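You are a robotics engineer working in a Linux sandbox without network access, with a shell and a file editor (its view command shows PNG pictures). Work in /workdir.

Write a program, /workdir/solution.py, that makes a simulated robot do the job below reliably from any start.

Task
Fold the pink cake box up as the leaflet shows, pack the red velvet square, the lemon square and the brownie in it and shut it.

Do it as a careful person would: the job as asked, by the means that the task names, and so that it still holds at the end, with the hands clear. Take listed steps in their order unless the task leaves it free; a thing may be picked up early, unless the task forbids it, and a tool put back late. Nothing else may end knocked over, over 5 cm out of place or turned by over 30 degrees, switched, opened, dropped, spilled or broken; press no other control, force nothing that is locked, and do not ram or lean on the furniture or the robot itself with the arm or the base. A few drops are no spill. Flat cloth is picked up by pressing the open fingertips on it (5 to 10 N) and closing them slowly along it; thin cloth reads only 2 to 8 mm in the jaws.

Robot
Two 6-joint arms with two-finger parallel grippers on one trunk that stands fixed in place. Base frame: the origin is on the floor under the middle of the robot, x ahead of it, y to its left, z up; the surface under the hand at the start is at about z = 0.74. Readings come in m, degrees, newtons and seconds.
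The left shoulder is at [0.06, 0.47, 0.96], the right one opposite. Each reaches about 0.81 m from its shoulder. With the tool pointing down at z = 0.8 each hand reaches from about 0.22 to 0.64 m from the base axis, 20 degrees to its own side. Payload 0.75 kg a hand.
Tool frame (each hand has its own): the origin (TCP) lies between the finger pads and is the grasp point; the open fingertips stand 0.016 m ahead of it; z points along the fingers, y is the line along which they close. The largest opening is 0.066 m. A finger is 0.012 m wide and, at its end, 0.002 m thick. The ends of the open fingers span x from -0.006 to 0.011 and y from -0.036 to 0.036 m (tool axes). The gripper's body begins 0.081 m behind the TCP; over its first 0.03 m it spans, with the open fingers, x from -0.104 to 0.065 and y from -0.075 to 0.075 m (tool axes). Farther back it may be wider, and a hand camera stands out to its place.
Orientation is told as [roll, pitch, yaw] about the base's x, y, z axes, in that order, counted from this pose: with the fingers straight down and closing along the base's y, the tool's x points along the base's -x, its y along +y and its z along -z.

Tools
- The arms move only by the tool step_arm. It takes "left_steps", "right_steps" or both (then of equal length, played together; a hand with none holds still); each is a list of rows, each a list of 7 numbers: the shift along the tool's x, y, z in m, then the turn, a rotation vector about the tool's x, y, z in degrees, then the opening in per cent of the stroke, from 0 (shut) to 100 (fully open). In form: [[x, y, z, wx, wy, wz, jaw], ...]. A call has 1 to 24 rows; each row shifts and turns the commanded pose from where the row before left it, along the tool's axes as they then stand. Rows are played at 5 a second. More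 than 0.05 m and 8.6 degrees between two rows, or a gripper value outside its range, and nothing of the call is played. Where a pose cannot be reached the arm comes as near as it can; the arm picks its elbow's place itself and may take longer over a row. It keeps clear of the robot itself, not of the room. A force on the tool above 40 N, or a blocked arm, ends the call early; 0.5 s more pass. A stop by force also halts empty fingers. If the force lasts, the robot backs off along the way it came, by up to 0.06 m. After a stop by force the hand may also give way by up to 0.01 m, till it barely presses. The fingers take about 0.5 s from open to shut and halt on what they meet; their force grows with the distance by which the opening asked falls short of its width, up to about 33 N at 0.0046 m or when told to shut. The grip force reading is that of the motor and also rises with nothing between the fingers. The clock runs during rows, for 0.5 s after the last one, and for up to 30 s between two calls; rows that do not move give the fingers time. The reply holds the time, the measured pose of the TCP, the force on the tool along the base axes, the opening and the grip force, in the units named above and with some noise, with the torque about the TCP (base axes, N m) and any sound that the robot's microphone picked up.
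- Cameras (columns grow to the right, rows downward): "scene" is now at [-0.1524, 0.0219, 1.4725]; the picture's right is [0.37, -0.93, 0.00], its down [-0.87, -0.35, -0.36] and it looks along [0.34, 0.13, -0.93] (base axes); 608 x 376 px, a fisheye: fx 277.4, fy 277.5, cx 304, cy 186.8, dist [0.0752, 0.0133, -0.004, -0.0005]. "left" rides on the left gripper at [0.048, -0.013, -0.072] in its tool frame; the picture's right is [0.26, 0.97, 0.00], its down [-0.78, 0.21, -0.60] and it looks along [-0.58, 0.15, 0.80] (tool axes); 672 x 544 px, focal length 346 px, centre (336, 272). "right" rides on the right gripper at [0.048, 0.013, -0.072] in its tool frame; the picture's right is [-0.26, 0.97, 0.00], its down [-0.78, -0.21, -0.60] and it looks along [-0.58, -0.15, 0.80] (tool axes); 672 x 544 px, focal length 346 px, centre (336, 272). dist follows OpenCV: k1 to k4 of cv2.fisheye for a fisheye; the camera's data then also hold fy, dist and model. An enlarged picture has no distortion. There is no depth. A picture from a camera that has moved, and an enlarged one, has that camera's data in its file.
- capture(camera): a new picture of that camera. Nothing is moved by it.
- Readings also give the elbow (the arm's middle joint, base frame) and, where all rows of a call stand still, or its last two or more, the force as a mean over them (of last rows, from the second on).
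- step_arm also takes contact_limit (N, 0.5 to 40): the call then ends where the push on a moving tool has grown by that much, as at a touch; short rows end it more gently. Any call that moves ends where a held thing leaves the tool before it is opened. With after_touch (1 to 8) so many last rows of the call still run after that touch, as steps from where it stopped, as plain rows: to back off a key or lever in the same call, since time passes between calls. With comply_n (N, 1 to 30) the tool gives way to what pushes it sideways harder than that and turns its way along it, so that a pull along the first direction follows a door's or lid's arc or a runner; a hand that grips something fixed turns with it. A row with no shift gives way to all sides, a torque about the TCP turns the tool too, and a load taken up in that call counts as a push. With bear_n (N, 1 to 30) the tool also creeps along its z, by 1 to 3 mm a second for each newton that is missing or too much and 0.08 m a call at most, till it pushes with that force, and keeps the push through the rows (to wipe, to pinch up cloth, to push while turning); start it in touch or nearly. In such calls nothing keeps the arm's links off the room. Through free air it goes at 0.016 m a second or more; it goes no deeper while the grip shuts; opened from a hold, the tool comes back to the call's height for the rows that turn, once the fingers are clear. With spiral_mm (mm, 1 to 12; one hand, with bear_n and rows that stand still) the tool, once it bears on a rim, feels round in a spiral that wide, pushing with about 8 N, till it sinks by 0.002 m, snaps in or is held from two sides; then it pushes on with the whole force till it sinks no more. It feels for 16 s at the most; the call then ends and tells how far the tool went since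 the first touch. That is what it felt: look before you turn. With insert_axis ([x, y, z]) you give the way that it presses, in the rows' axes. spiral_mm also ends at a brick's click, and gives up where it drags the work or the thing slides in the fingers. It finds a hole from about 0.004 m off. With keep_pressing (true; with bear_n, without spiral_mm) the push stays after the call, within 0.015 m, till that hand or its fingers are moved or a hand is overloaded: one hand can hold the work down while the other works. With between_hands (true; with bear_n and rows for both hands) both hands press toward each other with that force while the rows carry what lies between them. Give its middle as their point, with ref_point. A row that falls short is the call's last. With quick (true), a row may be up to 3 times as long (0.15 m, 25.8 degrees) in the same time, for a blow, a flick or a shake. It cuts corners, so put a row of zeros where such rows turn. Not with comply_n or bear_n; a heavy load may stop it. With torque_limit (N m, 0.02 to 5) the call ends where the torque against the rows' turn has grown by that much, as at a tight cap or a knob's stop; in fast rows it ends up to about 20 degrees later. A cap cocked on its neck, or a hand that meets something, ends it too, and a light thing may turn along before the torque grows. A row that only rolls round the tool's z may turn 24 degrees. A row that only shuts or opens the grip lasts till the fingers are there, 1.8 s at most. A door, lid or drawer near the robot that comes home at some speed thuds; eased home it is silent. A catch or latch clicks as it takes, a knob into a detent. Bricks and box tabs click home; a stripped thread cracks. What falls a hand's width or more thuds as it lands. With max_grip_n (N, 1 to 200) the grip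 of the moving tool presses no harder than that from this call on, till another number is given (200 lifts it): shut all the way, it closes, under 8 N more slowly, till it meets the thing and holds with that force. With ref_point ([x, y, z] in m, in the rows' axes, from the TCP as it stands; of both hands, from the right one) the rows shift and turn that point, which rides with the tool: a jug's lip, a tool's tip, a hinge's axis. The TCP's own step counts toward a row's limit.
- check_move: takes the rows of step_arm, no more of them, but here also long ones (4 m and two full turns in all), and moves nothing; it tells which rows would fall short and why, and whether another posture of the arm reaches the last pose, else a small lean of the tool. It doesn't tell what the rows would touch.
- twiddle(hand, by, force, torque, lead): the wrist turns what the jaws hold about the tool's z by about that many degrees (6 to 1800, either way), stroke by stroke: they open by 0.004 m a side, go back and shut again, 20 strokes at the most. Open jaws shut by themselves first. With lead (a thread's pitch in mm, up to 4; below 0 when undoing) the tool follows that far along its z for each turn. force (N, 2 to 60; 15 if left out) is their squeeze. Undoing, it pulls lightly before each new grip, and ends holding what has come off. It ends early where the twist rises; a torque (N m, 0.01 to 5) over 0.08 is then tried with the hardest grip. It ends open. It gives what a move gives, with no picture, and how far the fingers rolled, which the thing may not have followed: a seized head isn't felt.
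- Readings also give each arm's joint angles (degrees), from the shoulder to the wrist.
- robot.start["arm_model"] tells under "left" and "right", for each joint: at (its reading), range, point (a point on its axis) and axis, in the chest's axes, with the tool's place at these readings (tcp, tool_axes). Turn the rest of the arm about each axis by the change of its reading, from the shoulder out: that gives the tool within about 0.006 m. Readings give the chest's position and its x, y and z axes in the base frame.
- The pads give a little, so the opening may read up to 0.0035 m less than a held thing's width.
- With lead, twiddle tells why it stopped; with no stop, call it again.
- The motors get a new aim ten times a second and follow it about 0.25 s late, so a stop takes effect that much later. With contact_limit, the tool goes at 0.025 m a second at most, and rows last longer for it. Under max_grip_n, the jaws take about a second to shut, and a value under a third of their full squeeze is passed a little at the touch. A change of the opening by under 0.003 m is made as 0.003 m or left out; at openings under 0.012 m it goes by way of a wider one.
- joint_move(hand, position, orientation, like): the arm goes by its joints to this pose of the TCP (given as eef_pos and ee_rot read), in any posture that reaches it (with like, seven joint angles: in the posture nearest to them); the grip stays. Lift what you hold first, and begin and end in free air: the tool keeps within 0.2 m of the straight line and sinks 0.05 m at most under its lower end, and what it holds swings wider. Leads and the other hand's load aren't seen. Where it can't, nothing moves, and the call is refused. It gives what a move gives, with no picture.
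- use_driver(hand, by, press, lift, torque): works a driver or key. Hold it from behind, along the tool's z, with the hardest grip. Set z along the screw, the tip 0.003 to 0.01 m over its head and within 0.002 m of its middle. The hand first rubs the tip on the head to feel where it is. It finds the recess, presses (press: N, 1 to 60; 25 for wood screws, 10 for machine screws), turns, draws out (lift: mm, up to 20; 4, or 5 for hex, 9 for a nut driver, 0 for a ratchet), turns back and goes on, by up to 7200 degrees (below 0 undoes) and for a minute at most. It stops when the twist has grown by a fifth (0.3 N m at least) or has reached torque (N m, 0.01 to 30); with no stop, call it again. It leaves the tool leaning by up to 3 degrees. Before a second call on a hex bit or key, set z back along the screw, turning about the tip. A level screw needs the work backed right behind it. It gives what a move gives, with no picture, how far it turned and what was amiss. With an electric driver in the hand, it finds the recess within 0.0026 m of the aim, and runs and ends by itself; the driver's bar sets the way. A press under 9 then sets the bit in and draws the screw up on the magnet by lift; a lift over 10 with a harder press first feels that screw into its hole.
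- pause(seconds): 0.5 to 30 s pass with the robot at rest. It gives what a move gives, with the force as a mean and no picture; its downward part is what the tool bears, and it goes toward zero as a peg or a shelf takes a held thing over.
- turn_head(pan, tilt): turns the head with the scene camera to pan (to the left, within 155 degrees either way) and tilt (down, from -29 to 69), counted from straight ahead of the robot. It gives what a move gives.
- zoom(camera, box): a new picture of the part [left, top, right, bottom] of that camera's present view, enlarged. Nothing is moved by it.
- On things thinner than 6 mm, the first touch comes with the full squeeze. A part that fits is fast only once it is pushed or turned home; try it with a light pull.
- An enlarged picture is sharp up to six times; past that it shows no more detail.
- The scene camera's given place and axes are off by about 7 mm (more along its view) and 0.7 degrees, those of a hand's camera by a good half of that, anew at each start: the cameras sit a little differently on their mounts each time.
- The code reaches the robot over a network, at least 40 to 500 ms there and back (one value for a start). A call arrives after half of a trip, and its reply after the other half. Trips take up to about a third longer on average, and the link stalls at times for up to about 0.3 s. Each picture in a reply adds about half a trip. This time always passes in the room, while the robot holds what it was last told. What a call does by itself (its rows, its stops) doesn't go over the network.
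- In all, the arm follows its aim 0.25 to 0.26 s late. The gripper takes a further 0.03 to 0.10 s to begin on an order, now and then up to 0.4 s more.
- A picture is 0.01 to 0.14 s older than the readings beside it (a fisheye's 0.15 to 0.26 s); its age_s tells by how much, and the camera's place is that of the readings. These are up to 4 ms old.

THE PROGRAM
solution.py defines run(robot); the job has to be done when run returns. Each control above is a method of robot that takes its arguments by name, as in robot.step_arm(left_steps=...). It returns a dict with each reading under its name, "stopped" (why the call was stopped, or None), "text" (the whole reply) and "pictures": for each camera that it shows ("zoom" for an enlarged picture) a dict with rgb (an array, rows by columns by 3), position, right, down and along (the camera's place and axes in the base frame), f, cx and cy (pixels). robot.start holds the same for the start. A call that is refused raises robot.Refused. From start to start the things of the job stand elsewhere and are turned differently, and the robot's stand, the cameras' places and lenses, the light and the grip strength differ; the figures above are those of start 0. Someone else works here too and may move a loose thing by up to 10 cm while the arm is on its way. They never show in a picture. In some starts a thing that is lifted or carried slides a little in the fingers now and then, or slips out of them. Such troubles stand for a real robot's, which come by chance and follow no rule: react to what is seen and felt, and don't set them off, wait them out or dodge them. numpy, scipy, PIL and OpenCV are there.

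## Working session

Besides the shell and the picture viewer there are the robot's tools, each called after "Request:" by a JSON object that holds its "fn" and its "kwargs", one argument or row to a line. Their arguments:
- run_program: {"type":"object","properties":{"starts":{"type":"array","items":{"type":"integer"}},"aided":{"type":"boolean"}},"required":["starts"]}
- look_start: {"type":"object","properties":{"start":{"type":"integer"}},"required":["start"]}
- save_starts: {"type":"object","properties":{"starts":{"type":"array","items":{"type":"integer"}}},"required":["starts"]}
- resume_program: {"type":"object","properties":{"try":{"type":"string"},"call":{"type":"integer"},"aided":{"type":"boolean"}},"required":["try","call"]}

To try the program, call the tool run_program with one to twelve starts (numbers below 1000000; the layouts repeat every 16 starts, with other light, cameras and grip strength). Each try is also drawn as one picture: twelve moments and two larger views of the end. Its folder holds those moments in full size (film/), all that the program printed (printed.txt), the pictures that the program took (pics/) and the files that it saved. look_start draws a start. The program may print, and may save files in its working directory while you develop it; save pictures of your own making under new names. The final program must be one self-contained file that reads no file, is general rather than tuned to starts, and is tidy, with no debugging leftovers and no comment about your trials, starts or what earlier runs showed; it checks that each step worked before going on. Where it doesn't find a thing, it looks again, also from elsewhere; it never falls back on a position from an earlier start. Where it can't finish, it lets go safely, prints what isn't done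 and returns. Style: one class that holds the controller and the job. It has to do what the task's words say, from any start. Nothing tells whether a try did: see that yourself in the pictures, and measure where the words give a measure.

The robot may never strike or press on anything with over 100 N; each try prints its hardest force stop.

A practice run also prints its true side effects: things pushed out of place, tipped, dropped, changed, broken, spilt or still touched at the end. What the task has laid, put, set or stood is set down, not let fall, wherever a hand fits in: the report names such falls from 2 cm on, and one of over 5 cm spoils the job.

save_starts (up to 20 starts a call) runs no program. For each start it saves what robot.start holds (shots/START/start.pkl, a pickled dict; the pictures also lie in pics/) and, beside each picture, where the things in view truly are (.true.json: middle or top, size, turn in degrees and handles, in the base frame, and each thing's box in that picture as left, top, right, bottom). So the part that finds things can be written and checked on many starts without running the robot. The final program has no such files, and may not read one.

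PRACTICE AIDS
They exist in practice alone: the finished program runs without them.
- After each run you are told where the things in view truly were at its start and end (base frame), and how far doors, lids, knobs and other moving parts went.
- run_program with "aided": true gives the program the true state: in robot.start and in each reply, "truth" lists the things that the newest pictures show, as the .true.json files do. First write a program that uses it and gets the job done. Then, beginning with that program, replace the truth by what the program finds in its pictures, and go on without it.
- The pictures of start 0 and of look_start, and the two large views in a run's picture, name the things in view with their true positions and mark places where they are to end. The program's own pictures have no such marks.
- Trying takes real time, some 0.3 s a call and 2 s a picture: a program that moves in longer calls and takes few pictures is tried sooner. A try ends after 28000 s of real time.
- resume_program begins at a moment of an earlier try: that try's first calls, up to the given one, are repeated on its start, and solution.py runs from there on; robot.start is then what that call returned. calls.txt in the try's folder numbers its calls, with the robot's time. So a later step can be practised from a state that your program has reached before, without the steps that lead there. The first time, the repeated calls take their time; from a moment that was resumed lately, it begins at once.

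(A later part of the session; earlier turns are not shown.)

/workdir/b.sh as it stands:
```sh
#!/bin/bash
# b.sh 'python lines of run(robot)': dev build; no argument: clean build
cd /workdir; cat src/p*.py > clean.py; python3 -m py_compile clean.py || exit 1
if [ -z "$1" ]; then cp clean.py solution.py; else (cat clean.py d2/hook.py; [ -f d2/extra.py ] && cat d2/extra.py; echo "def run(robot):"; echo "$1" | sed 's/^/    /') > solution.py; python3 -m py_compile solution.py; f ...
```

```bash
cd /workdir && ls runs/133_start43 | head -20; cat d2/lg.py; cat d2/pm.py; cat d2/fm.py; cat d2/hook.py
```

```text
c051.pk
calls.txt
film
film.png
h056.pk
h076.pk
h103.pk
lag.pk
log.pk
log.txt
pics
printed.txt
s050.pkl
s070.pkl
s096.pkl
s119.pkl
s127.pkl
s149.pkl
solution.py
v050.pk
import pickle,sys,glob,numpy as np
np.set_printoptions(precision=0,suppress=True)
L=pickle.load(open(glob.glob('/workdir/runs/%s/log.pk'%(sys.argv[1]+'_*'*('_' not in sys.argv[1])))[0],'rb')); a,b=map(int,sys.argv[2:4])
for n,r in L:
    if a<=n<=b: print(n,*['%s %s F%s |%d| o%d'%(h[0],np.array(r[h+'_eef_pos'])*1e3,np.array(r[h+'_ft_force']),np.linalg.norm(r[h+'_ft_force']),r[h+'_opening']*1e3) for h in('left','right')])
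"""montage of saved views with true angles: pm.py RUN n1 n2 ..."""
import pickle,sys,glob,cv2,numpy as np
exec(open('/workdir/clean.py').read()); exec(open('/workdir/d2/hook.py').read()); print=builtins.print
d=glob.glob('/workdir/runs/%s'%(sys.argv[1]+'_*'*('_' not in sys.argv[1])))[0]; ims=[]
for n in sys.argv[2:]:
    f=glob.glob('%s/[vhc]%03d.pk'%(d,int(n)))[0]; P=pickle.load(open(f,'rb')); im=cv2.resize(np.ascontiguousarray(P['pic']['rgb'][...,::-1]),(480,480) if P['pic']['rgb'].shape[0]==P['pic']['rgb'].shape[1] else (593,480))[:,:480].copy() if 0 else cv2.resize(P['pic']['rgb'][...,::-1],(500,int(500*P['pic']['rgb'].shape[0]/P['pic']['rgb'].shape[1])))
    im=cv2.copyMakeBorder(im[:500],0,500-min(500,len(im)),0,0,0); cv2.putText(im,n,(5,20),0,.7,(0,255,255),2); ims.append(im)
    T=parts(P['truth']); A=true_angles(T); print(n,{abbr(k):round(v) for k,v in A.items() if k in('front','back','lid','flap') or 'wing' in k},(true_box(T)-WORK_PLACE)*[1e3,1e3,57.3] if 'base' in T else '')
while len(ims)%3 and len(ims)>3: ims.append(ims[0]*0)
cv2.imwrite('/tmp/m.png',np.vstack([np.hstack(ims[i:i+3]) for i in range(0,len(ims),3)]))
import pickle,glob,sys,re,numpy as np,collections
res=collections.defaultdict(list)
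for d in sorted(glob.glob('runs/%s_*'%sys.argv[1])):
    L=pickle.load(open(d+'/log.pk','rb')); a=0; best=collections.defaultdict(float)
    for l in open(d+'/log.txt'):
        m=re.match(r'#(\d+) (\w*)',l)
        if m:
            b=int(m[1]); f=[np.linalg.norm(r[h+'_ft_force']) for n,r in L if a<n<=b for h in('left','right')]
            if f: best[m[2]]=max(best[m[2]],max(f))
            a=b
    for k,v in best.items(): res[k].append(round(v))
for k,v in res.items(): print(k.ljust(14),v)

# ======================================================================= dev hook
import pickle, time, glob, os
np.set_printoptions(precision=1,suppress=True,linewidth=200)
MOCK=False; LAG=[]
def short(n):
    w=n.replace('pink cake box','').split()
    if not w: return 'base'
    if w[0] in BOTH: return w[0]+' '+{'front':'front ear','back':'back ear','lid':'wing','outer':'outer','wall':'top','inner':'inner'}[w[1]]
    return {'tuck':'flap'}.get(w[0],w[0])
def abbr(n): return n.replace('left ','L').replace('right ','R').replace('front ear','fe').replace('back ear','be').replace('outer','o').replace('inner','i').replace('top','t').replace('wing','w').replace('front','F').replace('back','B').replace('flap','fl')
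def parts(truth): return {short(t['name']):t for t in truth or [] if t['name'].startswith('pink') and 'inside' not in t['name']}
def true_angles(T):
    A={n:t['now'] for n,t in T.items() if 'now' in t}
    if 'base' not in T: return A
    y=np.radians(T['base']['yaw']+90)
    def el(k,sg):
        X=[np.array(T[g+k]['axis'])*m*sg for g,m in(('left ',1),('right ',-1)) if g+k in T]
        if X: x=np.mean(X,0); return (np.degrees(np.arctan2(x[2],sg*(x[0]*np.cos(y)+x[1]*np.sin(y))))+60)%360-60
    for n,a in(('back',el('back ear',1)),('front',el('front ear',-1))):
        if n not in A and a is not None: A[n]=a
    a=el('wing',1)
    if 'lid' not in A and a is not None and 'back' in A: A['lid']=a-A['back']
    return A
def true_box(T):
    A=panel_poses(true_angles(T)); M=[[0,0]]; X=[T['base']['centre'][:2]]
    for n,t in T.items():
        par=PANELS[n].parent
        if 'pivot' in t and (par=='base' or n.endswith('ear')):
            p=PANELS[n].pivot.copy()
            if n.endswith('ear'): p[0]=73.25*np.sign(PANELS[n].shape[0][0])
            M.append((A[par][0]@p+A[par][1])[:2]/1000); X.append(t['pivot'][:2])
    M=np.array(M)@[1,1j]; X=np.array(X)@[1,1j]; a=np.angle(((X-X.mean())*(M-M.mean()).conj()).sum()) if len(M)>2 else np.radians(T['base']['yaw']+90); c=X.mean()-M.mean()*np.exp(1j*a)
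    return np.array([c.real,c.imag,a])
class Spy:
    def __init__(c,r,n=0): c.r=r; c.n=n; c.start=r.start; c.Refused=r.Refused; c.truth=r.start.get('truth'); c.log=[]; c.note=''
    def __getattr__(c,k):
        def f(**kw):
            c.n+=1; r=getattr(c.r,k)(**kw)
            if r.get('pictures'): c.truth=r.get('truth'); c.pic=list(r['pictures'].values())[0]
            if r.get('heard'): c.note+=' <%s>'%r['heard'][:20]
            if r.get('stopped'): c.note+=' STOP#%d(%s)'%(c.n,'lost' if 'left the tool' in r['stopped'] else 'force '+r['stopped'][:90])
            if k=='step_arm': c.log.append((c.n,{x:r[x] for x in r if x.endswith(('force','opening','eef_pos'))}))
            return r
        return f
class Dev(CakeBoxJob):
    off=None; prev={}; tag=''; shown=False; tries=0
    def play(s,paths,hold=0,**kw):
        super().play(paths,hold,**kw)
        if MOCK or s.reply['stopped']: return
        for h in paths:
            a=s.arm[h]; q=a.q+(a.lead[1]*(1+a.sense)+a.lead[-1]*(1-a.sense))/2-s.sag(h,a.q); fr=sys._getframe(1).f_code.co_name
            if not a.load.any() and (fr in('fly','settle','survey')): LAG.append((h,fr,q,s.joints(h),a.q,a.sense.copy(),s.nominal(h,s.joints(h)),s.reply[h+'_ft_force']))
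    def keep(s,name,**kw): pickle.dump(dict(pic=s.robot.pic,truth=s.robot.truth,**kw),open('%s%03d.pk'%(name,s.robot.n),'wb'))
    def state(s): return {k:v for k,v in vars(s).items() if k not in('robot','reply') and not callable(v)}
    def mark(s):
        if not MOCK: pickle.dump(plain(dict(s.state(),calls=s.robot.n)),open('s%03d.pkl'%s.robot.n,'wb'))
    def track(s,view):
        t=time.process_time(); before=plain(dict(box=s.box,angle=s.angle,expected=s.expected,head=s.head,locked=s.locked,settled=s.settled)); x,m=super().track(view); s.keep('v',before=before,tag=s.tag)
        A=dict(zip(HINGES,x[3:])); T=parts(s.robot.truth); TA=true_angles(T); pose='%d,%d,%.0f'%(*((x[:2]-WORK_PLACE[:2])*1e3).round(),np.degrees(x[2]))
        if 'base' in T:
            d=x[:3]-true_box(T)
            if s.off is None: s.off=d; pose+=' off%s'%(d*[1e3,1e3,57.3])
            e=(d-s.off)*[1e3,1e3,57.3]
            if np.abs(e*[1,1,3]).max()>2: pose+=' ERR%s'%e
            if T['base']['tilt']>1: pose+=' TILT%d'%T['base']['tilt']
        show=[n for n in HINGES if n in s.expected and abs(A[n]-s.angle[n])>2 or abs(TA.get(n,A[n])-s.prev.get(n,0))>5]
        print('#%d'%s.robot.n,s.tag+s.robot.note,'|',' '.join('%s%d'%(abbr(n),round(A[n]))+('' if n not in TA and not T else '?' if n not in TA else '(%d)'%round(TA[n]) if abs(TA[n]-A[n])>3 else '') for n in show),'|',pose,'m%.0f'%(m*1e3) if m>.004 else '')
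        if 'cake' in s.tag and 'base' in T:
            b=true_box(T); out=[]
            for t in s.robot.truth:
                if t['name'] in CAKES and (t['name'][0]==s.tag[-1] or s.tag[0] in 'sg' or t['name'][0]=='r'==s.tag[-1]):
                    z=(complex(*t['centre'][:2])-complex(*b[:2]))*np.exp(-1j*b[2])*1e3; mine=s.cakes.get(t['name']); keep=s.box; s.box=x[:3]
                    out.append('%s %d,%d,%d'%(t['name'][:3],round(z.real),round(z.imag),(t['yaw']-np.degrees(b[2])+45)%90-45)+(' TILT%d'%t['tilt'] if t['tilt']>2 else '')+(' (%.0f,%.0f,%.0f)'%s.in_box(mine) if mine is not None else ' (?)')); s.box=keep
            print('    ',' | '.join(out))
        s.prev=dict(s.prev,**{n:TA.get(n,A[n]) for n in show}); s.robot.note=''; return x,m
    def spot_cakes(s,cam,rgb):
        super().spot_cakes(cam,rgb)
        if sys._getframe(1).f_code.co_name!='view_with_cakes': s.keep('c',cam=plain(cam))
    def hand_view(s,hand):
        v=super().hand_view(hand)
        if sys._getframe(1).f_code.co_name in('pick_cake','side_view'): s.keep('h',cam=plain(s.hand_camera(v)),tag=s.tag)
        return v
    def measure_lid(s,view):
        super().measure_lid(view); print('     side view: lid %.0f flap %.0f'%(s.angle['lid'],s.angle['flap']),'(%s)'%true_angles(parts(s.robot.truth)).get('lid'))
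    def attempt(s,action,*a):
        s.tag=action.__name__+''.join(' '+str(x)[0] for x in a); s.tries+=1
        if s.tries>getattr(s,'limit',99): raise Trouble('dev limit')
        super().attempt(action,*a); s.mark()
    def peek(s,tag='',at=(0,0,40),half=64):
        if MOCK: return
        o,R=s.box_frame(); s.head_view(o+R@np.array(at)/1000,half); T=parts(s.robot.truth); TA=true_angles(T); P=getattr(s,'pk',s.prev)
        s.pk=dict(P,**{n:a for n,a in TA.items() if abs(a-P.get(n,0))>1.5}); pose=''
        if 'base' in T: pose='d%d,%d,%d t%d'%(*((true_box(T)+s.off-s.box)*[1e3,1e3,57.3]).round(),T['base']['tilt'])
        print('  ',tag,s.robot.note,'|',*['%s%d'%(abbr(n),round(a)) for n,a in TA.items() if abs(a-P.get(n,0))>1.5],'|',pose,*[h[0]+'%d,%d,%d'%tuple((s.to_box(h,s.joints(h)).p-s.aim(h).p).round())+' F%d,%d,%d'%tuple(s.reply[h+'_ft_force'])+' o%.0f'%s.opening(h) for h in BOTH if s.aim(h).p[1]<330]); s.robot.note=''
    def watch(s,name,pieces=1,**view):
        """peek after every go() of that primitive"""
        f=getattr(s,name); plain_go=s.go
        def go(hands,ways,*a,**kw):
            n=1 if callable(ways) or len(ways)<5 else min(pieces,len(ways))
            for k in range(n):
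                plain_go(hands,ways if n==1 else ways[len(ways)*k//n:len(ways)*(k+1)//n],*a,**kw); s.peek('L%d.%d'%(sys._getframe(1).f_lineno,k),**view)
        def g(*a):
            s.go=go
            try: return f(*a)
            finally: del s.go
        g.__name__=name; setattr(s,name,g)
import sys,builtins
SEQ=[]; QUIET=False
def print(*a):
    builtins.print(*a,file=open('log.txt','a'))
    if not QUIET: builtins.print(*a)
    else:
        t=' '.join(map(str,a))
        if t[0]=='#': w=t.split('|')[0].split(); SEQ.append(''.join(x[:2] for x in w[1].split('_'))+''.join(x[0].upper() for x in w[2:3] if x[0] in 'lrb')+'!'*('STOP' in t and 'force' in t)+'*'*('click' in t) if len(w)>1 else 'b')
        elif t.startswith(('NOT','end')): builtins.print(' '.join(SEQ),t); SEQ.clear()
        elif t[0]!=' ' or 'side view' in t or 'TILT' in t: SEQ.append('['+t.strip()[:70]+']')
def plain(x):
    if isinstance(x,Camera): return ('CAM',*x)
    if isinstance(x,SimpleNamespace): return SimpleNamespace(**plain(vars(x)))
    if isinstance(x,dict): return {k:plain(v) for k,v in x.items()}
    if type(x) in(tuple,list): return type(x)(plain(v) for v in x)
    return x
def unplain(x):
    if type(x)==tuple and len(x)==5 and isinstance(x[0],str) and x[0]=='CAM': return Camera(*x[1:])
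    if isinstance(x,SimpleNamespace): return SimpleNamespace(**unplain(vars(x)))
    if isinstance(x,dict): return {k:unplain(v) for k,v in x.items()}
    if type(x) in(tuple,list): return type(x)(unplain(v) for v in x)
    return x
def begin(robot,resume=None):
    s=Dev(Spy(robot))
    if type(resume)==list:
        def when(r):
            d,n=r.split('/'); return [float(l.split()[1]) for l in open('/workdir/runs/%s/calls.txt'%d) if l.split()[0]==str(int(n))][0]
        resume=min(resume,key=lambda r:abs(when(r)-robot.start['time']))
    if resume:
        run_,n=resume.split('/'); S=unplain(pickle.load(open(glob.glob('/workdir/runs/%s/s%03d.pkl'%(run_+'_*'*('_' not in run_),int(n)))[0],'rb'))); s.robot.n=S.pop('calls'); S.pop('limit',0); vars(s).update(S); s.tries=0
    if resume and 'settled' not in S:
        for h in BOTH: s.arm[h].limits[4,0]=0
        if s.angle['lid']<20: s.angle['back']+=.45*s.angle['lid']; s.angle['lid']=0
        if len(s.locked)==2: s.lock_sides()
    return s
def play(s,first=None,last=None):
    steps=s.steps(); names=[f.__name__ for f in steps]; t=time.time()
    try:
        for f in steps[names.index(first) if first else 0:names.index(last)+1 if last else None]: f(); s.mark()
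    except Trouble as e: print('NOT DONE:',e,s.robot.note)
    finally: print('end #%d sim %ds real %ds cpu %ds'%(s.robot.n,s.reply['time'],time.time()-t,time.process_time())); pickle.dump(s.robot.log,open('log.pk','wb')); pickle.dump(LAG,open('lag.pk','wb'))
```

```bash
cd /workdir && cat runs/133_start36/log.txt | tail -22; echo; cat runs/133_start43/log.txt | tail -22; echo; head -12 runs/133_start32/log.txt; python3 d2/fm.py 133
```

```text
#299 prise_side r | Ri10 | -2,29,-0 
#308 slide_blank | Rfe69? | -3,5,0 
#329 lift_side r | Ro28? Ri14 | -3,5,0 
#347 roll_side r <click> | Rfe77? Rbe78? Ro90? Rt91? Ri93? | 0,4,-0 
#362 prise_side l | Li8 Rfe77(89) Rt91(84) | -1,-11,-1 ERR[-0.3 -0.6 -0.9] 
#383 lift_side l | Lo32? Li16(11) | 0,-10,-1 ERR[-0.5 -0.5 -1. ] 
#402 roll_side l <click> | Lbe76? Lo90? Lt87? Li98? Rbe83? | -2,-9,-0 
#413 stand_front | F91 Lfe89? Lbe89? Rbe89? | -9,-10,-0 
#426 shift_box |  | 0,1,-0 
#438 fold_flap | B87(68) lid0(27) fl53? Li96(93) Rw-5? | 35,49,4 m11
#451 shift_box | B87? lid0? Rw-8(4) | -1,0,0 ERR[ 2.8 -0.5 -1.1] m12
fold_wings: a path is out of reach
#462 fold_wings | Rw-12(-2) | -19,-5,1 m12
#475 shift_box |  | 3,-1,-0 ERR[ 2.2 -0.4 -0.5] m11
fold_wings: a path is out of reach
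#485 fold_wings | Lw26 | -12,-5,2 ERR[ 2.3 -0.1 -0.3] m11
#498 shift_box |  | 0,1,-1 ERR[ 2.6 -0.8 -0.9] m11
fold_wings: a path is out of reach
#508 fold_wings | Lw22 | -15,-3,2 ERR[ 2.2 -0.4 -0.3] m11
#521 shift_box |  | 1,0,-0 ERR[ 2.4 -0.9 -0.2] m10
NOT DONE: the tuck flap and the wings are not folded 
end #521 sim 1061s real 1130s cpu 41s

#50  |  | -49,-17,8 off[ 1.6 -1.1  0.3] 
#70 park_cake l |  | -49,-17,8 
     lem 264,249,-3 (260,246,-4)
#96 park_cake b |  | -49,-17,8 
     bro 56,-331,-14 (56,-331,-14)
#119 park_cake r |  | -49,-17,8 
     red 324,239,-3 (322,239,-4)
#127 slide_blank |  | -2,-3,2 
#149 prise_front | F23? | 9,-3,2 
squeeze_front: the arm was stopped: stopped in row 20 (right hand): the force on the tool passed its limit at 40 N (the readings are from after the stop); the commanded pose is now the measured one
#162 squeeze_front STOP#156(force stopped in row 20 (right hand): the force on the tool passed its limit at 40 N (the readin) | F62(54) fl-25? Rbe-9? Rw-10? Ro-14? | 75,76,4 ERR[  21.2 -224.5  -37. ] TILT2 m819
#163 squeeze_front | F61(54) fl1? Ro-3? Rt-10? Ri-7? | 106,256,37 ERR[ 52.4 -44.2  -3.6] TILT2 m172
#164 squeeze_front | F57 fl-13? Lw13? Rbe1? | 102,247,30 ERR[ 48.5 -53.6 -10.8] TILT2 m224
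NOT DONE: the box does not look as it should 
end #164 sim 260s real 279s cpu 16s

#52  |  | 27,-12,11 off[0.3 1.9 0.2] 
park_cake: a path is out of reach
#65 park_cake l |  | 27,-12,11 
     lem 115,257,-36 (?)
#88 park_cake b |  | 27,-12,11 
     bro -125,-306,-17 (-123,-306,-17)
#108 park_cake r |  | 27,-12,11 
     red 201,278,-5 (200,274,-5)
park_cake: a path is out of reach
#120 park_cake l |  | 27,-12,11 
     lem 115,257,-36 (?)
#150 park_cake l |  | 27,-12,11 
               [17, 17, 16, 16, 14, 16, 16, 17, 17, 15, 16, 16]
park_cake      [19, 22, 14, 20, 19, 20, 22, 16, 20, 14, 16, 19]
slide_blank    [29, 26, 27, 25, 25, 27, 26, 27, 28, 28, 28, 27]
prise_front    [36, 28, 33, 30, 26, 31, 30, 34, 30, 32, 32, 27]
squeeze_front  [23, 23, 25, 15, 23, 24, 26, 25, 24, 25, 28, 17]
prise_wing     [30, 32, 30, 36, 35, 35, 33, 35, 34, 29, 32]
roll_back      [25, 22, 24, 25, 23, 25, 25, 24, 25, 26, 24]
fold_ears      [28, 24, 26, 26, 25, 26, 26, 26, 25, 26, 28]
prise_side     [28, 30, 29, 29, 31, 29, 25, 27, 29, 26, 31]
lift_side      [26, 28, 24, 24, 24, 26, 24, 27, 26, 25, 25]
roll_side      [28, 25, 23, 27, 24, 24, 22, 27, 24, 27, 25]
stand_front    [17, 15, 17, 16, 21, 19, 18, 17, 15, 16, 17]
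fold_flap      [18, 15, 15, 17, 17, 16, 15, 16, 16, 15, 16]
shift_box      [16, 19, 16, 15, 18, 20, 17, 18, 16, 17, 19]
fold_wings     [18, 16, 15, 17, 18, 17, 16, 18, 15, 15, 17]
pack_cake      [22, 20, 19, 21, 20, 25, 20, 23, 21, 23]
spread_cakes   [22, 19, 23, 21, 21, 19, 22, 18, 19, 19]
gather_cake    [19, 18, 18, 18, 19, 19, 21, 20, 19, 20]
square_wing    [18, 17, 17, 17, 17, 16, 17, 17, 18, 20]
stand_back     [19, 17, 16, 16, 16, 16, 17, 15, 18, 17]
shut_lid       [27, 24, 20, 24, 24, 24, 23, 25, 24, 24]
press_lid      [21, 18, 21, 20, 19, 18, 19, 19, 19, 18]
```

```bash
cd /workdir && cat src/p3_eyes.py
```

```text
    # ------------------------------------------------------------------ hand cameras

    def hand_view(self, hand):
        picture = self.robot.capture(camera=hand)['pictures'][hand]
        return SimpleNamespace(hand=hand, q=self.joints(hand), rgb=picture['rgb'], given=pinhole(picture))

    def hand_camera(self, view, errors=None):
        p, R = self.actual(view.hand, view.q, errors)[:2]
        offset, axes = self.arm[view.hand].camera
        return view.given._replace(p=p + R @ offset, R=R @ axes)

    def find_camera_mount(self, hand, views):
        """Place a hand's camera relative to the fingertips, by the open fingers' outlines in its pictures."""
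        image = blur(np.median([view.rgb.max(2) for view in views], 0), .8)
        given = views[0].given
        guess = given._replace(p=np.array([.0483, -.0128 * SIDE[hand], -.0728]),
                               R=self.nominal(hand, views[0].q)[1].T @ given.R)
        X, along = [], []
        for g in (1, -1):
            for corner, slope in (([-.0027, g * .0333, .016], [-.351, g * .0955, -1]),
                                  ([.0071, g * .0355, .016], [.202, g * .4385, -1])):
                X += [np.add(corner, np.multiply(slope, d)) for d in np.linspace(.002, .04, 12)]
                along += [slope] * 12
            X += [[x, g * .0333, .016] for x in np.linspace(-.001, .005, 6)]
            along += [U] * 6
        X = np.array(X)
        inside = np.column_stack([np.full(len(X), .002), np.sign(X[:, 1]) * .0345, X[:, 2] - .004])

        def contrast(uv):
            v = sample(image, uv)
            return (v[:, 4:] - v[:, :-4]) * (v[:, :-4] < 100)

        cam = fit_edges(guess, X, np.array(along), X - inside, contrast, (45, 30, 15, 8, 4, 3), [.004] * 6).cam
        self.arm[hand].camera = (cam.p - TIP, cam.R)

    def locate_camera(self, view):
        """Fit a hand camera's pose in the box frame (in metres) to the outline of the flat blank."""
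        rgb = blur(view.rgb, .8)
        pink = rgb[..., 0] - rgb[..., 1]
        square = np.ones((9, 9), 'u1')
        dark = cv2.dilate(cv2.morphologyEx(np.uint8(rgb.max(2) < 75), cv2.MORPH_OPEN, square), square).astype('f4')
        clear = panel_at(CUTS.p + 6 * CUTS.normal) < 0
        X, out = (CUTS.p[clear] + UP * CARD / 2) / 1000, CUTS.normal[clear]

        def contrast(uv):
            v = sample(pink, uv)
            seen = (uv > 3).all(2) & (uv < np.subtract(pink.shape[::-1], 3)).all(2) & (sample(dark, uv) == 0)
            return (v[:, :-4] - v[:, 4:]) * seen[:, 2:-2]

        origin, axes = self.box_frame()
        cam = self.hand_camera(view)
        guess = cam._replace(p=axes.T @ (cam.p - origin), R=axes.T @ cam.R)
        return fit_edges(guess, X, np.cross(out, UP), out, contrast, (60, 50, 40, 30, 20, 14, 8, 5, 4, 4),
                         [.02] * 3 + [.12] * 3)

    def survey(self):
        """Measure the arms' errors and the blank's pose from both hands' pictures of the flat blank."""
        views = []
        place = np.r_[np.clip(self.box[0], .34, .40), self.box[1], 0]
        for k, (u, v, z, roll, pitch, spin) in enumerate(SURVEY):
            way = Way(np.array([u, v, z], float), from_rpy([roll, pitch, 0]) @ turn(UP, spin), STROKE)
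            if k == 0:
                self.fly(BOTH, way, 150, place)
            else:
                self.play({hand: self.line(hand, [self.to_base(hand, way, place)], 25, 5) for hand in BOTH}, 1)
            self.settle(BOTH)
            views += [self.hand_view(hand) for hand in BOTH]
        for hand in BOTH:
            self.find_camera_mount(hand, [view for view in views if view.hand == hand])
        fits = [(view, self.locate_camera(view)) for view in views]
        floor = np.diag([.0005] * 3 + [.002] * 3) ** 2
        fits = [(view, fit.cam, np.linalg.cholesky(np.linalg.inv(fit.covariance + floor)).T)
                for view, fit in fits if fit.matched > max(70, .85 * fit.found)]
        if min(sum(view.hand == hand for view, _, _ in fits) for hand in BOTH) < 5:
            return False

        def residuals(x):
            errors = dict(zip(BOTH, x[3:].reshape(2, -1)))
            origin, axes = self.box_frame(x[:3])
            terms = [e / ARM_SPREAD for e in errors.values()]
            for view, seen, weight in fits:
                cam = self.hand_camera(view, errors[view.hand])
                terms.append(weight @ np.r_[axes.T @ (cam.p - origin) - seen.p, logm(axes.T @ cam.R @ seen.R.T)])
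            return np.concatenate(terms)

        x = np.r_[self.box, np.zeros(2 * len(ARM_SPREAD))]
        for tolerance in (1000, 30, 6, 3, 2, 2):
            r = residuals(x)
            J = np.column_stack([(residuals(x + e * 1e-5) - r) / 1e-5 for e in np.eye(len(x))])
            weighted = J.T / np.hypot(1, r / tolerance)
            x = x - np.linalg.solve(weighted @ J, weighted @ r)
        if np.std(residuals(x)) > 2:
            return False
        self.box = x[:3]
        for hand, errors in zip(BOTH, x[3:].reshape(2, -1)):
            self.arm[hand].errors = errors
        return True

    # ------------------------------------------------------------------ head camera

    def head_view(self, point, half_width, half_height=None):
        """An enlarged picture around a point in the base frame; its size is in pixels of the plain view."""
        eye = self.head.fisheye
        ray = pinhole(eye).R.T @ (point - eye['position'])
        K = np.array([[eye['f'], 0, eye['cx']], [0, eye['fy'], eye['cy']], [0, 0, 1]])
        centre = cv2.fisheye.distortPoints((ray[:2] / ray[2])[None, None], K, np.array(eye['dist']))[0, 0]
        half = np.array([half_width, half_height or half_width])
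        box = np.r_[centre - half, centre + half].astype(int).tolist()
        picture = self.robot.zoom(camera='scene', box=box)['pictures']['zoom']
        return SimpleNamespace(rgb=picture['rgb'], given=pinhole(picture))

    def table_view(self):
        """The head camera's picture of the whole table, and its camera."""
        view = self.head_view(np.array([.42, 0, TABLE]), 150, 90)
        return self.head_camera(view), view.rgb

    def head_camera(self, view, error=None):
        """The view's camera, shifted and turned about the work place by its measured error."""
        error = self.head.error if error is None else error
        pivot = np.array([WORK_PLACE[0] + .05, 0, TABLE])
        Q = expm(error[3:])
        return view.given._replace(p=pivot + Q @ (view.given.p - pivot) + error[:3], R=Q @ view.given.R)

    def box_view(self):
        """A picture of the box with its pinkness and how much each pixel counts."""
        origin, axes = self.box_frame()
        view = self.head_view(origin + axes @ [.04, 0, .02], 64 if len(self.locked) == 2 else 86)
        view.pink, view.weight = pinkness(view.rgb)
        edge = project(self.head_camera(view), PLATFORM_EDGE[[0, -1]] + .01 * U) / 2
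        cv2.fillConvexPoly(view.weight, np.int32([*edge, *edge[::-1] + (0, 999)]), 0)
        view.glare = halved(np.clip((blur(view.rgb[..., 0], .8) - 200) / 25, 0, 1))
        if self.head.backdrop:
            earlier, masks = self.head.backdrop
            pixels = np.dstack(np.meshgrid(*(np.arange(1., n, 2) for n in view.rgb.shape[1::-1])))
            pink, bright = cv2.split(sample(masks, project(earlier, view.given.p + rays(view.given, pixels)) / 2))
            view.weight *= (1 - pink) * (1 - bright * view.glare * (1 - view.pink))
            view.pink = np.maximum(view.pink, view.glare * (1 - bright))
        return view

    def draw_box(self, cam, box, angles, shape):
        origin, axes = self.box_frame(box)
        return draw_card(cam._replace(p=axes.T @ (cam.p - origin) * 1000, R=axes.T @ cam.R), angles, shape)

    def find_blank(self):
        """Find the flat blank anywhere on the table before the robot."""
        cam, rgb = self.table_view()
        cells = table_grid(4)
        pink = sample(pinkness(rgb)[0], project(cam, cells) / 2)
        pink = cv2.copyMakeBorder(pink, *[63] * 4, cv2.BORDER_CONSTANT, value=0)
        offsets = np.dstack(np.mgrid[-252:253:4, -252:253:4])
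        best = (0,)
        for heading in range(-88, 90, 2):
            shape = np.float32(panel_at(offsets @ turn(UP, heading)[:2, :2]) >= 0)
            template = 1.5 * shape - .5 * cv2.dilate(shape, disc(13))
            _, score, _, (col, row) = cv2.minMaxLoc(cv2.matchTemplate(pink, template, cv2.TM_CCORR) / shape.sum())
            best = max(best, (score, *cells[row, col, :2], np.radians(heading)))
        if best[0] < .7:
            return False
        self.box = np.array(best[1:])
        return True

    def align_head_camera(self, view):
        """Correct the head camera so that it shows the flat blank where the hands' cameras found it."""
        def model(error):
            return self.draw_box(self.head_camera(view, error), self.box, {}, view.pink.shape)

        self.head.error = descend(model, view, np.zeros(6), np.zeros(6), np.array([.015] * 3 + [.012] * 3),
                                  np.array([.001, .001, .003, .01, .01, .005]), (10, 8, 4, 4, 2, 1.2, 1.2))
        beside = cv2.dilate(model(self.head.error), disc(9)) < .1
        masks = np.float32(np.dstack([view.pink > .3, halved(view.rgb[..., 0]) > 175]) & beside[..., None])
        self.head.backdrop = (view.given, cv2.dilate(masks, disc(5)))

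    def track(self, view):
        """Fit the box's pose and hinge angles to a picture; tell the share of the box that doesn't match."""
        cam = self.head_camera(view)
        prior = np.r_[self.box, [self.expected.get(n, self.angle[n]) for n in HINGES]]
        loose = {'back': 2, **dict.fromkeys(self.settled, .01), **dict.fromkeys(self.expected, 25)}
        spread = np.r_[.02, .02, .1, [loose.get(n, 6) for n in HINGES]]
        steps = np.r_[.001, .001, .008, [1 if n in ('back', 'lid') or 'outer' in n else 2 for n in HINGES]]

        def model(x):
            return self.draw_box(cam, x[:3], dict(zip(HINGES, x[3:])), view.pink.shape)

        def cost(x):
            wrong = np.minimum(blur((model(x) - view.pink) * view.weight, 1.5) ** 2, .3)
            return wrong.sum() + 2 * np.log1p(((x - prior) / spread) ** 2).sum()

        def scan(x, names):
            for k, name in enumerate(HINGES, 3):
                if name in names:
                    x = min([x] + [np.r_[x[:k], a, x[k + 1:]] for a in range(0, 112, 3)], key=cost)
            return x

        stiff = np.r_[1, 1, 1, [.1 if n in ('back', 'lid') else .01 for n in HINGES]]
        x = descend(model, view, prior, prior, spread * stiff, steps, (10, 6, 3))
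        doubtful = {'front', *self.expected} if len(self.locked) < 2 else self.expected
        x = descend(model, view, scan(x, doubtful), prior, spread / 4, steps, (4, 2))
        x = descend(model, view, scan(x, self.expected), prior, spread, steps, (2, 1.2, 1.2))
        drawn = model(x)
        wrong = np.abs(blur((drawn - view.pink) * view.weight, 1.5)) * (cv2.dilate(drawn, disc(11)) > .5) > .5
        return x, wrong.sum() / max(drawn.sum(), 1)

    def side_view(self):
        """The middle of a hand camera's picture from beside the box."""
        self.fly('left', Way(np.array([0., 180, 177]), leaning(0, 40, y=U), STROKE), 177)
        view = self.hand_view('left')
        self.rest('left')
        cam = self.hand_camera(view)
        zoom = 600 / cam.f
        shift = 280 - zoom * project(cam, self.box_frame()[0] + .05 * UP)
        view.cam = cam._replace(f=zoom * cam.f, centre=zoom * cam.centre + shift)
        view.pink, view.weight = pinkness(cv2.warpAffine(view.rgb, np.c_[zoom * np.eye(2), shift], (560, 560)))
        return view

    def measure_lid(self, view):
        """Fit the lid and its flap to a view from the side; from the head, a lid ajar looks shut."""
        def model(x):
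            angles = {**self.angle, 'front': 90, 'back': 90, 'lid': x[3], 'flap': x[4]}
            return self.draw_box(view.cam._replace(p=view.cam.p + x[:3]), self.box, angles, view.pink.shape)

        starts = [np.r_[ZERO, angles] for angles in ((90, 90), (70, 105), (50, 55), (50, 15), (25, 58), (0, 60))]
        fits = [descend(model, view, x, x, np.r_[[.003] * 3, 15, 25], np.r_[[.001] * 3, 1, 2], (6, 3, 1.5))
                for x in starts]
        x = min(fits, key=lambda x: np.abs((model(x) - view.pink) * view.weight).sum())
        self.angle.update(back=90, lid=x[3], flap=x[4])

    def view_with_cakes(self):
        """Like box_view, but the cakes in the picture are noted and don't count."""
        view = self.box_view()
        cam = self.head_camera(view)
        self.spot_cakes(cam, view.rgb)
        for name, pose in self.cakes.items():
            corners = np.vstack([cake_outline(pose, z, CAKE_HALF + 5) for z in (0, CAKES[name].height + CARD)])
            cv2.fillConvexPoly(view.weight, cv2.convexHull(np.int32(project(cam, corners) / 2)), 0)
        return view

    def search_box(self, view, last):
        """The pose, within a hand's width of the last one, at which the box as it is folded matches best."""
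        cam, angles = self.head_camera(view), {**self.angle, **self.expected}
        poses = last + np.mgrid[-6:7, -6:7, -3:4].reshape(3, -1).T * [.02, .02, .17]
        gain = (2 * view.pink - 1) * view.weight
        return max(poses, key=lambda pose: (self.draw_box(cam, pose, angles, gain.shape) * gain).sum())

    def look(self):
        """With the hands at rest, see where the box stands and how far each hinge is folded."""
        for hand in BOTH:
            if self.miss(hand) > 10:
                self.anchor(hand)
        view, last = self.view_with_cakes(), self.box
        x, misfit = self.track(view)
        # If that fits badly, the box may have been pushed away, with the step done or not.
        for outcome in (self.expected, {name: self.angle[name] for name in self.expected}):
            if misfit > .025:
                self.expected = outcome
                self.box = self.search_box(view, last)
                x, misfit = min((x, misfit), self.track(self.view_with_cakes()), key=lambda fit: fit[1])
        if misfit > .15:
            raise Trouble('the box does not look as it should')
        lid_moved = 'lid' in self.expected
        self.box, self.angle, self.expected = x[:3], dict(zip(HINGES, x[3:])), {}
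        if lid_moved:
            self.measure_lid(self.side_view())
```

```bash
cd /workdir && ./b.sh "global QUIET; QUIET=True; s=begin(robot); play(s)"; python3 d2/pm.py 133_start36 402 413 426 438 451 462; python3 d2/lg.py 133_start36 426 438; head -30 runs/133_start36/log.txt
```

```text
402 {'Rw': 4, 'Lw': 32, 'F': 58} [ -0.1 -15.1  -1.1]
413 {'Rw': 4, 'Lw': 32, 'F': 91} [ -9.9 -15.9  -1. ]
426 {'Rw': 4, 'Lw': 32} [-0.9 -5.  -1. ]
438 {'Lw': 28, 'B': 68, 'F': 91, 'lid': 27} [34.  42.7  2.9]
451 {'Rw': 4, 'Lw': 28} [-3.5 -6.   0. ]
462 {'Rw': -2, 'Lw': 28} [-20.5 -10.5   0. ]
427 l [493. 118. 925.] F[-13.   5.   4.] |14| o40 r [ 494. -134.  924.] F[-16.  -5.   5.] |17| o40
428 l [489.  82. 913.] F[-12.   7.   4.] |14| o40 r [ 490. -100.  912.] F[-15.  -7.   4.] |17| o40
429 l [490.  82. 913.] F[-13.   4.   3.] |13| o40 r [491. -99. 912.] F[ 7.  1. -4.] |7| o40
430 l [490.  84. 912.] F[13. -7. -6.] |15| o40 r [491. -98. 912.] F[15.  6. -6.] |17| o40
431 l [491.  86. 913.] F[ 5. -2.  0.] |4| o1 r [489. -96. 914.] F[15.  6. -0.] |16| o1
432 l [442.  92. 878.] F[2. 1. 8.] |8| o2 r [442. -98. 886.] F[3. 3. 6.] |7| o1
433 l [439.  90. 859.] F[-5.  5. 10.] |12| o1 r [ 439. -101.  867.] F[-10.  -6.  10.] |14| o1
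434 l [448.  89. 892.] F[-2. -0.  0.] |1| o2 r [447. -98. 899.] F[-4.  2. -0.] |4| o1
435 l [453.  90. 896.] F[-2.  0. -6.] |6| o14 r [ 454. -100.  904.] F[-5. -1. -5.] |7| o15
436 l [439. 144. 913.] F[10. -5. -9.] |14| o14 r [ 439. -154.  918.] F[11.  5. -7.] |14| o15
437 l [336. 360. 922.] F[11. -3. -1.] |11| o14 r [ 332. -376.  919.] F[14.  3.  0.] |14| o15
#51  |  | -26,-7,17 off[-0.4  6.3  1.1] 
#78 park_cake l |  | -26,-7,17 
     lem 268,187,-10 (266,184,-10)
#103 park_cake b |  | -26,-7,17 
     bro -45,-328,-23 (-47,-330,-23)
#122 park_cake r |  | -26,-7,17 
     red 127,321,-11 (132,318,-11)
#129 slide_blank |  | -3,-4,3 
#151 prise_front | F21 | 8,-4,5 
#162 squeeze_front | F64 | 22,-2,5 
#171 slide_blank |  | -1,1,1 ERR[ 1.3 -0.4 -0.7] 
#186 prise_wing | Rw5? | 2,8,1 
#201 prise_wing | Rw11? | 5,20,0 
#210 slide_blank |  | -1,1,-1 
#232 roll_back | B81? Lbe-7? Rbe-8? Rw7? | -24,3,8 
#241 slide_blank |  | -4,-2,0 
#258 fold_ears l | F56? B82? Lfe74? Lbe64? Lw27? | -1,-3,-1 
#274 fold_ears r | B70? Rfe74? Rbe68? | -1,-2,-1 
#286 prise_side r | Lw32 Ri4 | -1,20,-1 
#299 prise_side r | Ri10 | -2,29,-0 
#308 slide_blank | Rfe69? | -3,5,0 
#329 lift_side r | Ro28? Ri14 | -3,5,0 
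#347 roll_side r <click> | Rfe77? Rbe78? Ro90? Rt91? Ri93? | 0,4,-0 
#362 prise_side l | Li8 Rfe77(89) Rt91(84) | -1,-11,-1 ERR[-0.3 -0.6 -0.9] 
#383 lift_side l | Lo32? Li16(11) | 0,-10,-1 ERR[-0.5 -0.5 -1. ] 
#402 roll_side l <click> | Lbe76? Lo90? Lt87? Li98? Rbe83? | -2,-9,-0 
#413 stand_front | F91 Lfe89? Lbe89? Rbe89? | -9,-10,-0 
#426 shift_box |  | 0,1,-0 
#438 fold_flap | B87(68) lid0(27) fl53? Li96(93) Rw-5? | 35,49,4 m11
#451 shift_box | B87? lid0? Rw-8(4) | -1,0,0 ERR[ 2.8 -0.5 -1.1] m12
```

View /tmp/m.png

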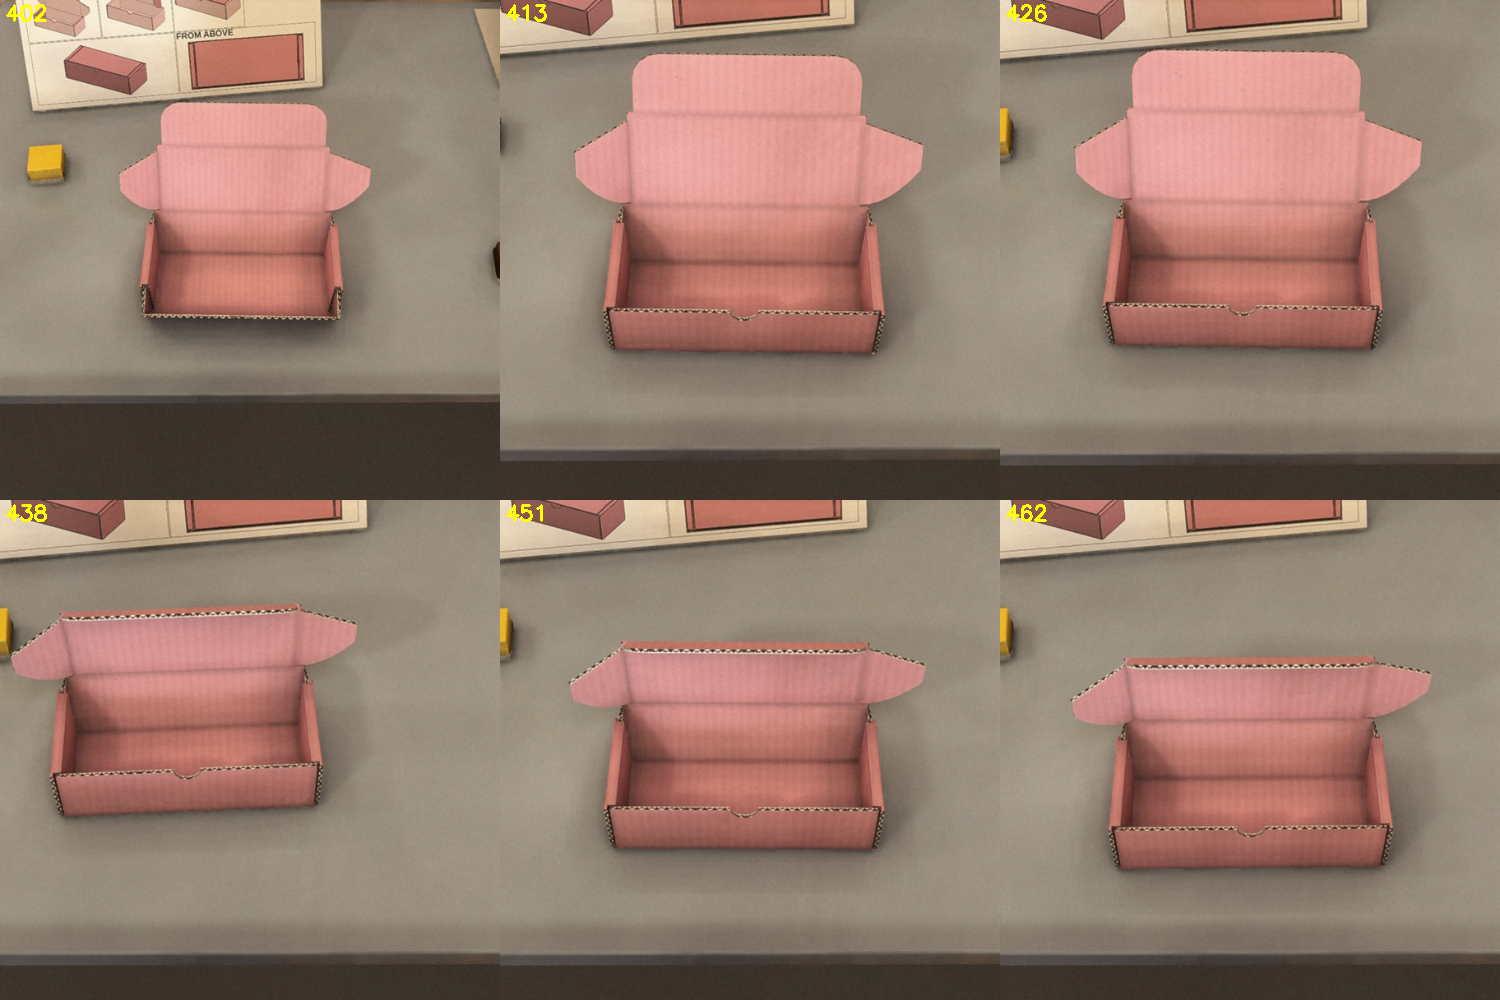

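```bash
cd /workdir && grep -h "fold_flap\|fold_wings" runs/1[0-3]*_*/log.txt | cut -c1-110; for s in 32 33 34 35 37 38; do a=$(grep -B1 " fold_flap" runs/133_start$s/log.txt | head -1 | sed 's/#\([0-9]*\).*/\1/'); b=$(grep " fold_flap" runs/133_start$s/log.txt | head -1 | sed 's/#\([0-9]*\).*/\1/'); echo $s; python3 d2/lg.py 133_start$s $((b-7)) $((b-4)); done
```

```text
#377 fold_flap | fl65? | -14,0,1 
#404 fold_wings | fl52? Lw50 Rw54? | -6,-3,2 ERR[ 0.8 -1.1 -0.8] 
#437 fold_flap | fl63? | -11,9,4 
#464 fold_wings | fl51? Lw55 Rw50 | -15,-3,-1 
#433 fold_flap | fl67? | -9,1,0 ERR[ 2.3 -0.6 -0.1] 
#447 fold_wings | fl50? Lw51 Rw51 | -21,1,-0 
#374 fold_flap | fl65? | -15,-1,2 
#399 fold_wings | fl53? Lw55 Rw54 | -14,0,1 
#385 fold_flap | fl65? | -18,2,-1 
#411 fold_wings | fl51? Lw52 Rw53 | -12,0,0 
#403 fold_flap | fl65? Lw13 | -10,-6,-2 
#417 fold_wings | fl52? Lw54 Rw55 | -17,-6,-2 
#405 fold_flap | fl63? | -7,6,2 
#419 fold_wings | fl54? Lw55 Rw54? | -15,5,2 
#425 fold_flap | fl68? | -9,-4,0 
#439 fold_wings | B69? fl52? Lw54 Rw50 | -14,-5,1 
#465 fold_flap | fl64? | -19,-4,0 
#492 fold_wings | fl52? Lw53 Rw49 | -11,1,-1 
#427 fold_flap | fl67? | -13,0,-2 
#454 fold_wings | fl55? Lw55 Rw53 | -8,-3,1 
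#368 fold_flap | fl67? | -14,1,2 
#395 fold_wings | fl54? Lw51? Rw49 | -11,-3,-0 
#402 fold_flap | fl65? Rw4 | -8,1,-1 
#416 fold_wings | fl52? Lw55? Rw55 | -14,0,-2 ERR[ 1.7 -0.7 -0.8] 
#410 fold_flap | fl66? | -15,-2,-1 
#437 fold_wings | B70? fl51? Lw49 Rw51 | -10,-2,1 
#358 fold_flap | fl62? | -12,1,-0 
#385 fold_wings | fl52? Lw55 Rw51 | -10,0,-1 
#396 fold_flap | fl65? Rw3(0) | -8,9,-1 
#410 fold_wings | fl53? Lw54 Rw55 | -11,11,-1 
#372 fold_flap | fl65? | -12,-5,1 ERR[2.4 1.1 0.4] 
#399 fold_wings | fl52? Lw50 Rw48 | -10,0,0 ERR[ 2.1  1.2 -0.2] 
#441 fold_flap | fl65? | -18,-5,-0 ERR[ 2.2 -0.3 -0.5] 
#468 fold_wings | fl53? Lw53 Rw53 | -10,0,-0 ERR[ 2.  -0.2  0.4] 
#442 fold_flap | fl68? | -13,0,4 
#468 fold_wings | B68? fl52? Lw52 Rw50 | -7,1,-1 
#407 fold_flap | fl63? | -14,-8,2 
#434 fold_wings | fl53? Lw55 Rw54 | -6,2,-4 
#446 fold_flap | fl65? Rw2 | -13,-2,1 
#473 fold_wings | fl53? Lw56? Rw55 | -10,0,-1 
#438 fold_flap | B87(68) lid0(27) fl53? Li96(93) Rw-5? | 35,49,4 m11
fold_wings: a path is out of reach
#462 fold_wings | Rw-12(-2) | -19,-5,1 m12
fold_wings: a path is out of reach
#485 fold_wings | Lw26 | -12,-5,2 ERR[ 2.3 -0.1 -0.3] m11
fold_wings: a path is out of reach
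#508 fold_wings | Lw22 | -15,-3,2 ERR[ 2.2 -0.4 -0.3] m11
#384 fold_flap | fl64? | -6,-1,-0 
#398 fold_wings | fl54? Lw52 Rw49 | -14,0,0 ERR[ 0.1  0.5 -0.7] 
#402 fold_flap | fl64? | -20,3,-2 
#429 fold_wings | fl51? Lw52? Rw54 | -10,-3,2 ERR[ 0.9 -2.1  0. ] 
#387 fold_flap | fl66? | -16,4,1 
#414 fold_wings | fl51? Lw55 Rw51 | -7,-1,-1 
#385 fold_flap | fl66? | -21,4,1 
#412 fold_wings | fl52? Lw53 Rw52 | -9,1,-0 
#426 fold_flap | fl64? | -11,5,2 
#440 fold_wings | fl51? Lw55 Rw52 | -20,4,2 
#400 fold_flap | fl65? Lw18 | -13,4,3 
#427 fold_wings | fl52? Lw52 Rw53 | -13,-1,-0 
32
434 l [471.  74. 903.] F[10. -6.  0.] |11| o1 r [465. -98. 900.] F[10.  7. -0.] |11| o1
435 l [421.  73. 882.] F[ 4. -2. 11.] |12| o2 r [420. -96. 882.] F[6. 1. 8.] |10| o2
436 l [418.  74. 864.] F[-6.  4. 13.] |14| o2 r [416. -95. 866.] F[-4. -6. 12.] |13| o2
437 l [424.  75. 881.] F[-2.  1. -6.] |6| o2 r [421. -96. 881.] F[-2.  1. -9.] |9| o2
33
435 l [474.  91. 901.] F[ 6. -3.  0.] |6| o2 r [470. -82. 899.] F[-12.  -5.   4.] |13| o2
436 l [424.  90. 876.] F[6. 0. 9.] |10| o2 r [418. -80. 878.] F[ 8.  2. 10.] |13| o2
437 l [422.  90. 858.] F[-2.  5. 12.] |13| o2 r [416. -78. 860.] F[-2. -4. 11.] |12| o2
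438 l [431.  92. 880.] F[-2.  1. -6.] |6| o2 r [425. -82. 881.] F[ -2.  -1. -10.] |10| o2
34
400 l [478.  87. 921.] F[ 9. -5. -0.] |10| o1 r [471. -96. 915.] F[-0. -1.  4.] |4| o1
401 l [434.  91. 889.] F[ 5. -3.  9.] |10| o2 r [425. -97. 894.] F[ 6.  2. 10.] |11| o2
402 l [433.  93. 870.] F[-3.  6. 12.] |13| o1 r [424. -99. 874.] F[-5. -5. 12.] |14| o1
403 l [441.  90. 904.] F[-0.  1.  0.] |0| o2 r [433. -96. 906.] F[-0. -1.  0.] |1| o2
35
439 l [484.  90. 909.] F[-13.   3.   3.] |13| o2 r [491. -98. 918.] F[3. 3. 3.] |5| o2
440 l [431.  94. 876.] F[3. 1. 7.] |7| o2 r [ 449. -105.  887.] F[6. 0. 6.] |8| o2
441 l [431.  95. 857.] F[-7.  8.  8.] |13| o2 r [ 449. -108.  869.] F[-7. -7. 11.] |14| o2
442 l [441.  93. 887.] F[-1.  1. -3.] |2| o2 r [ 454. -101.  897.] F[-2. -2. -0.] |2| o2
37
377 l [476.  85. 909.] F[ 4. -3. -1.] |5| o1 r [479. -94. 914.] F[-10.  -6.   3.] |12| o1
378 l [427.  86. 886.] F[ 4. -3.  8.] |9| o2 r [434. -97. 892.] F[ 6.  2. 11.] |12| o2
379 l [426.  87. 867.] F[-5.  1. 12.] |12| o1 r [433. -98. 874.] F[-7. -3. 13.] |15| o1
380 l [436.  86. 900.] F[-0. -2.  0.] |1| o2 r [441. -94. 905.] F[-2.  1. -3.] |3| o2
38
395 l [479.  90. 915.] F[-10.   5.   4.] |11| o1 r [476. -96. 912.] F[ 0. -1.  5.] |4| o1
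396 l [435.  93. 899.] F[ 6. -6. 10.] |13| o2 r [438. -98. 899.] F[4. 0. 9.] |10| o2
397 l [426.  94. 865.] F[-5.  2. 12.] |13| o2 r [ 429. -100.  868.] F[-3. -4. 11.] |12| o2
398 l [430.  93. 891.] F[-4.  1. -9.] |10| o2 r [432. -98. 890.] F[-0.  0. -7.] |7| o2
```

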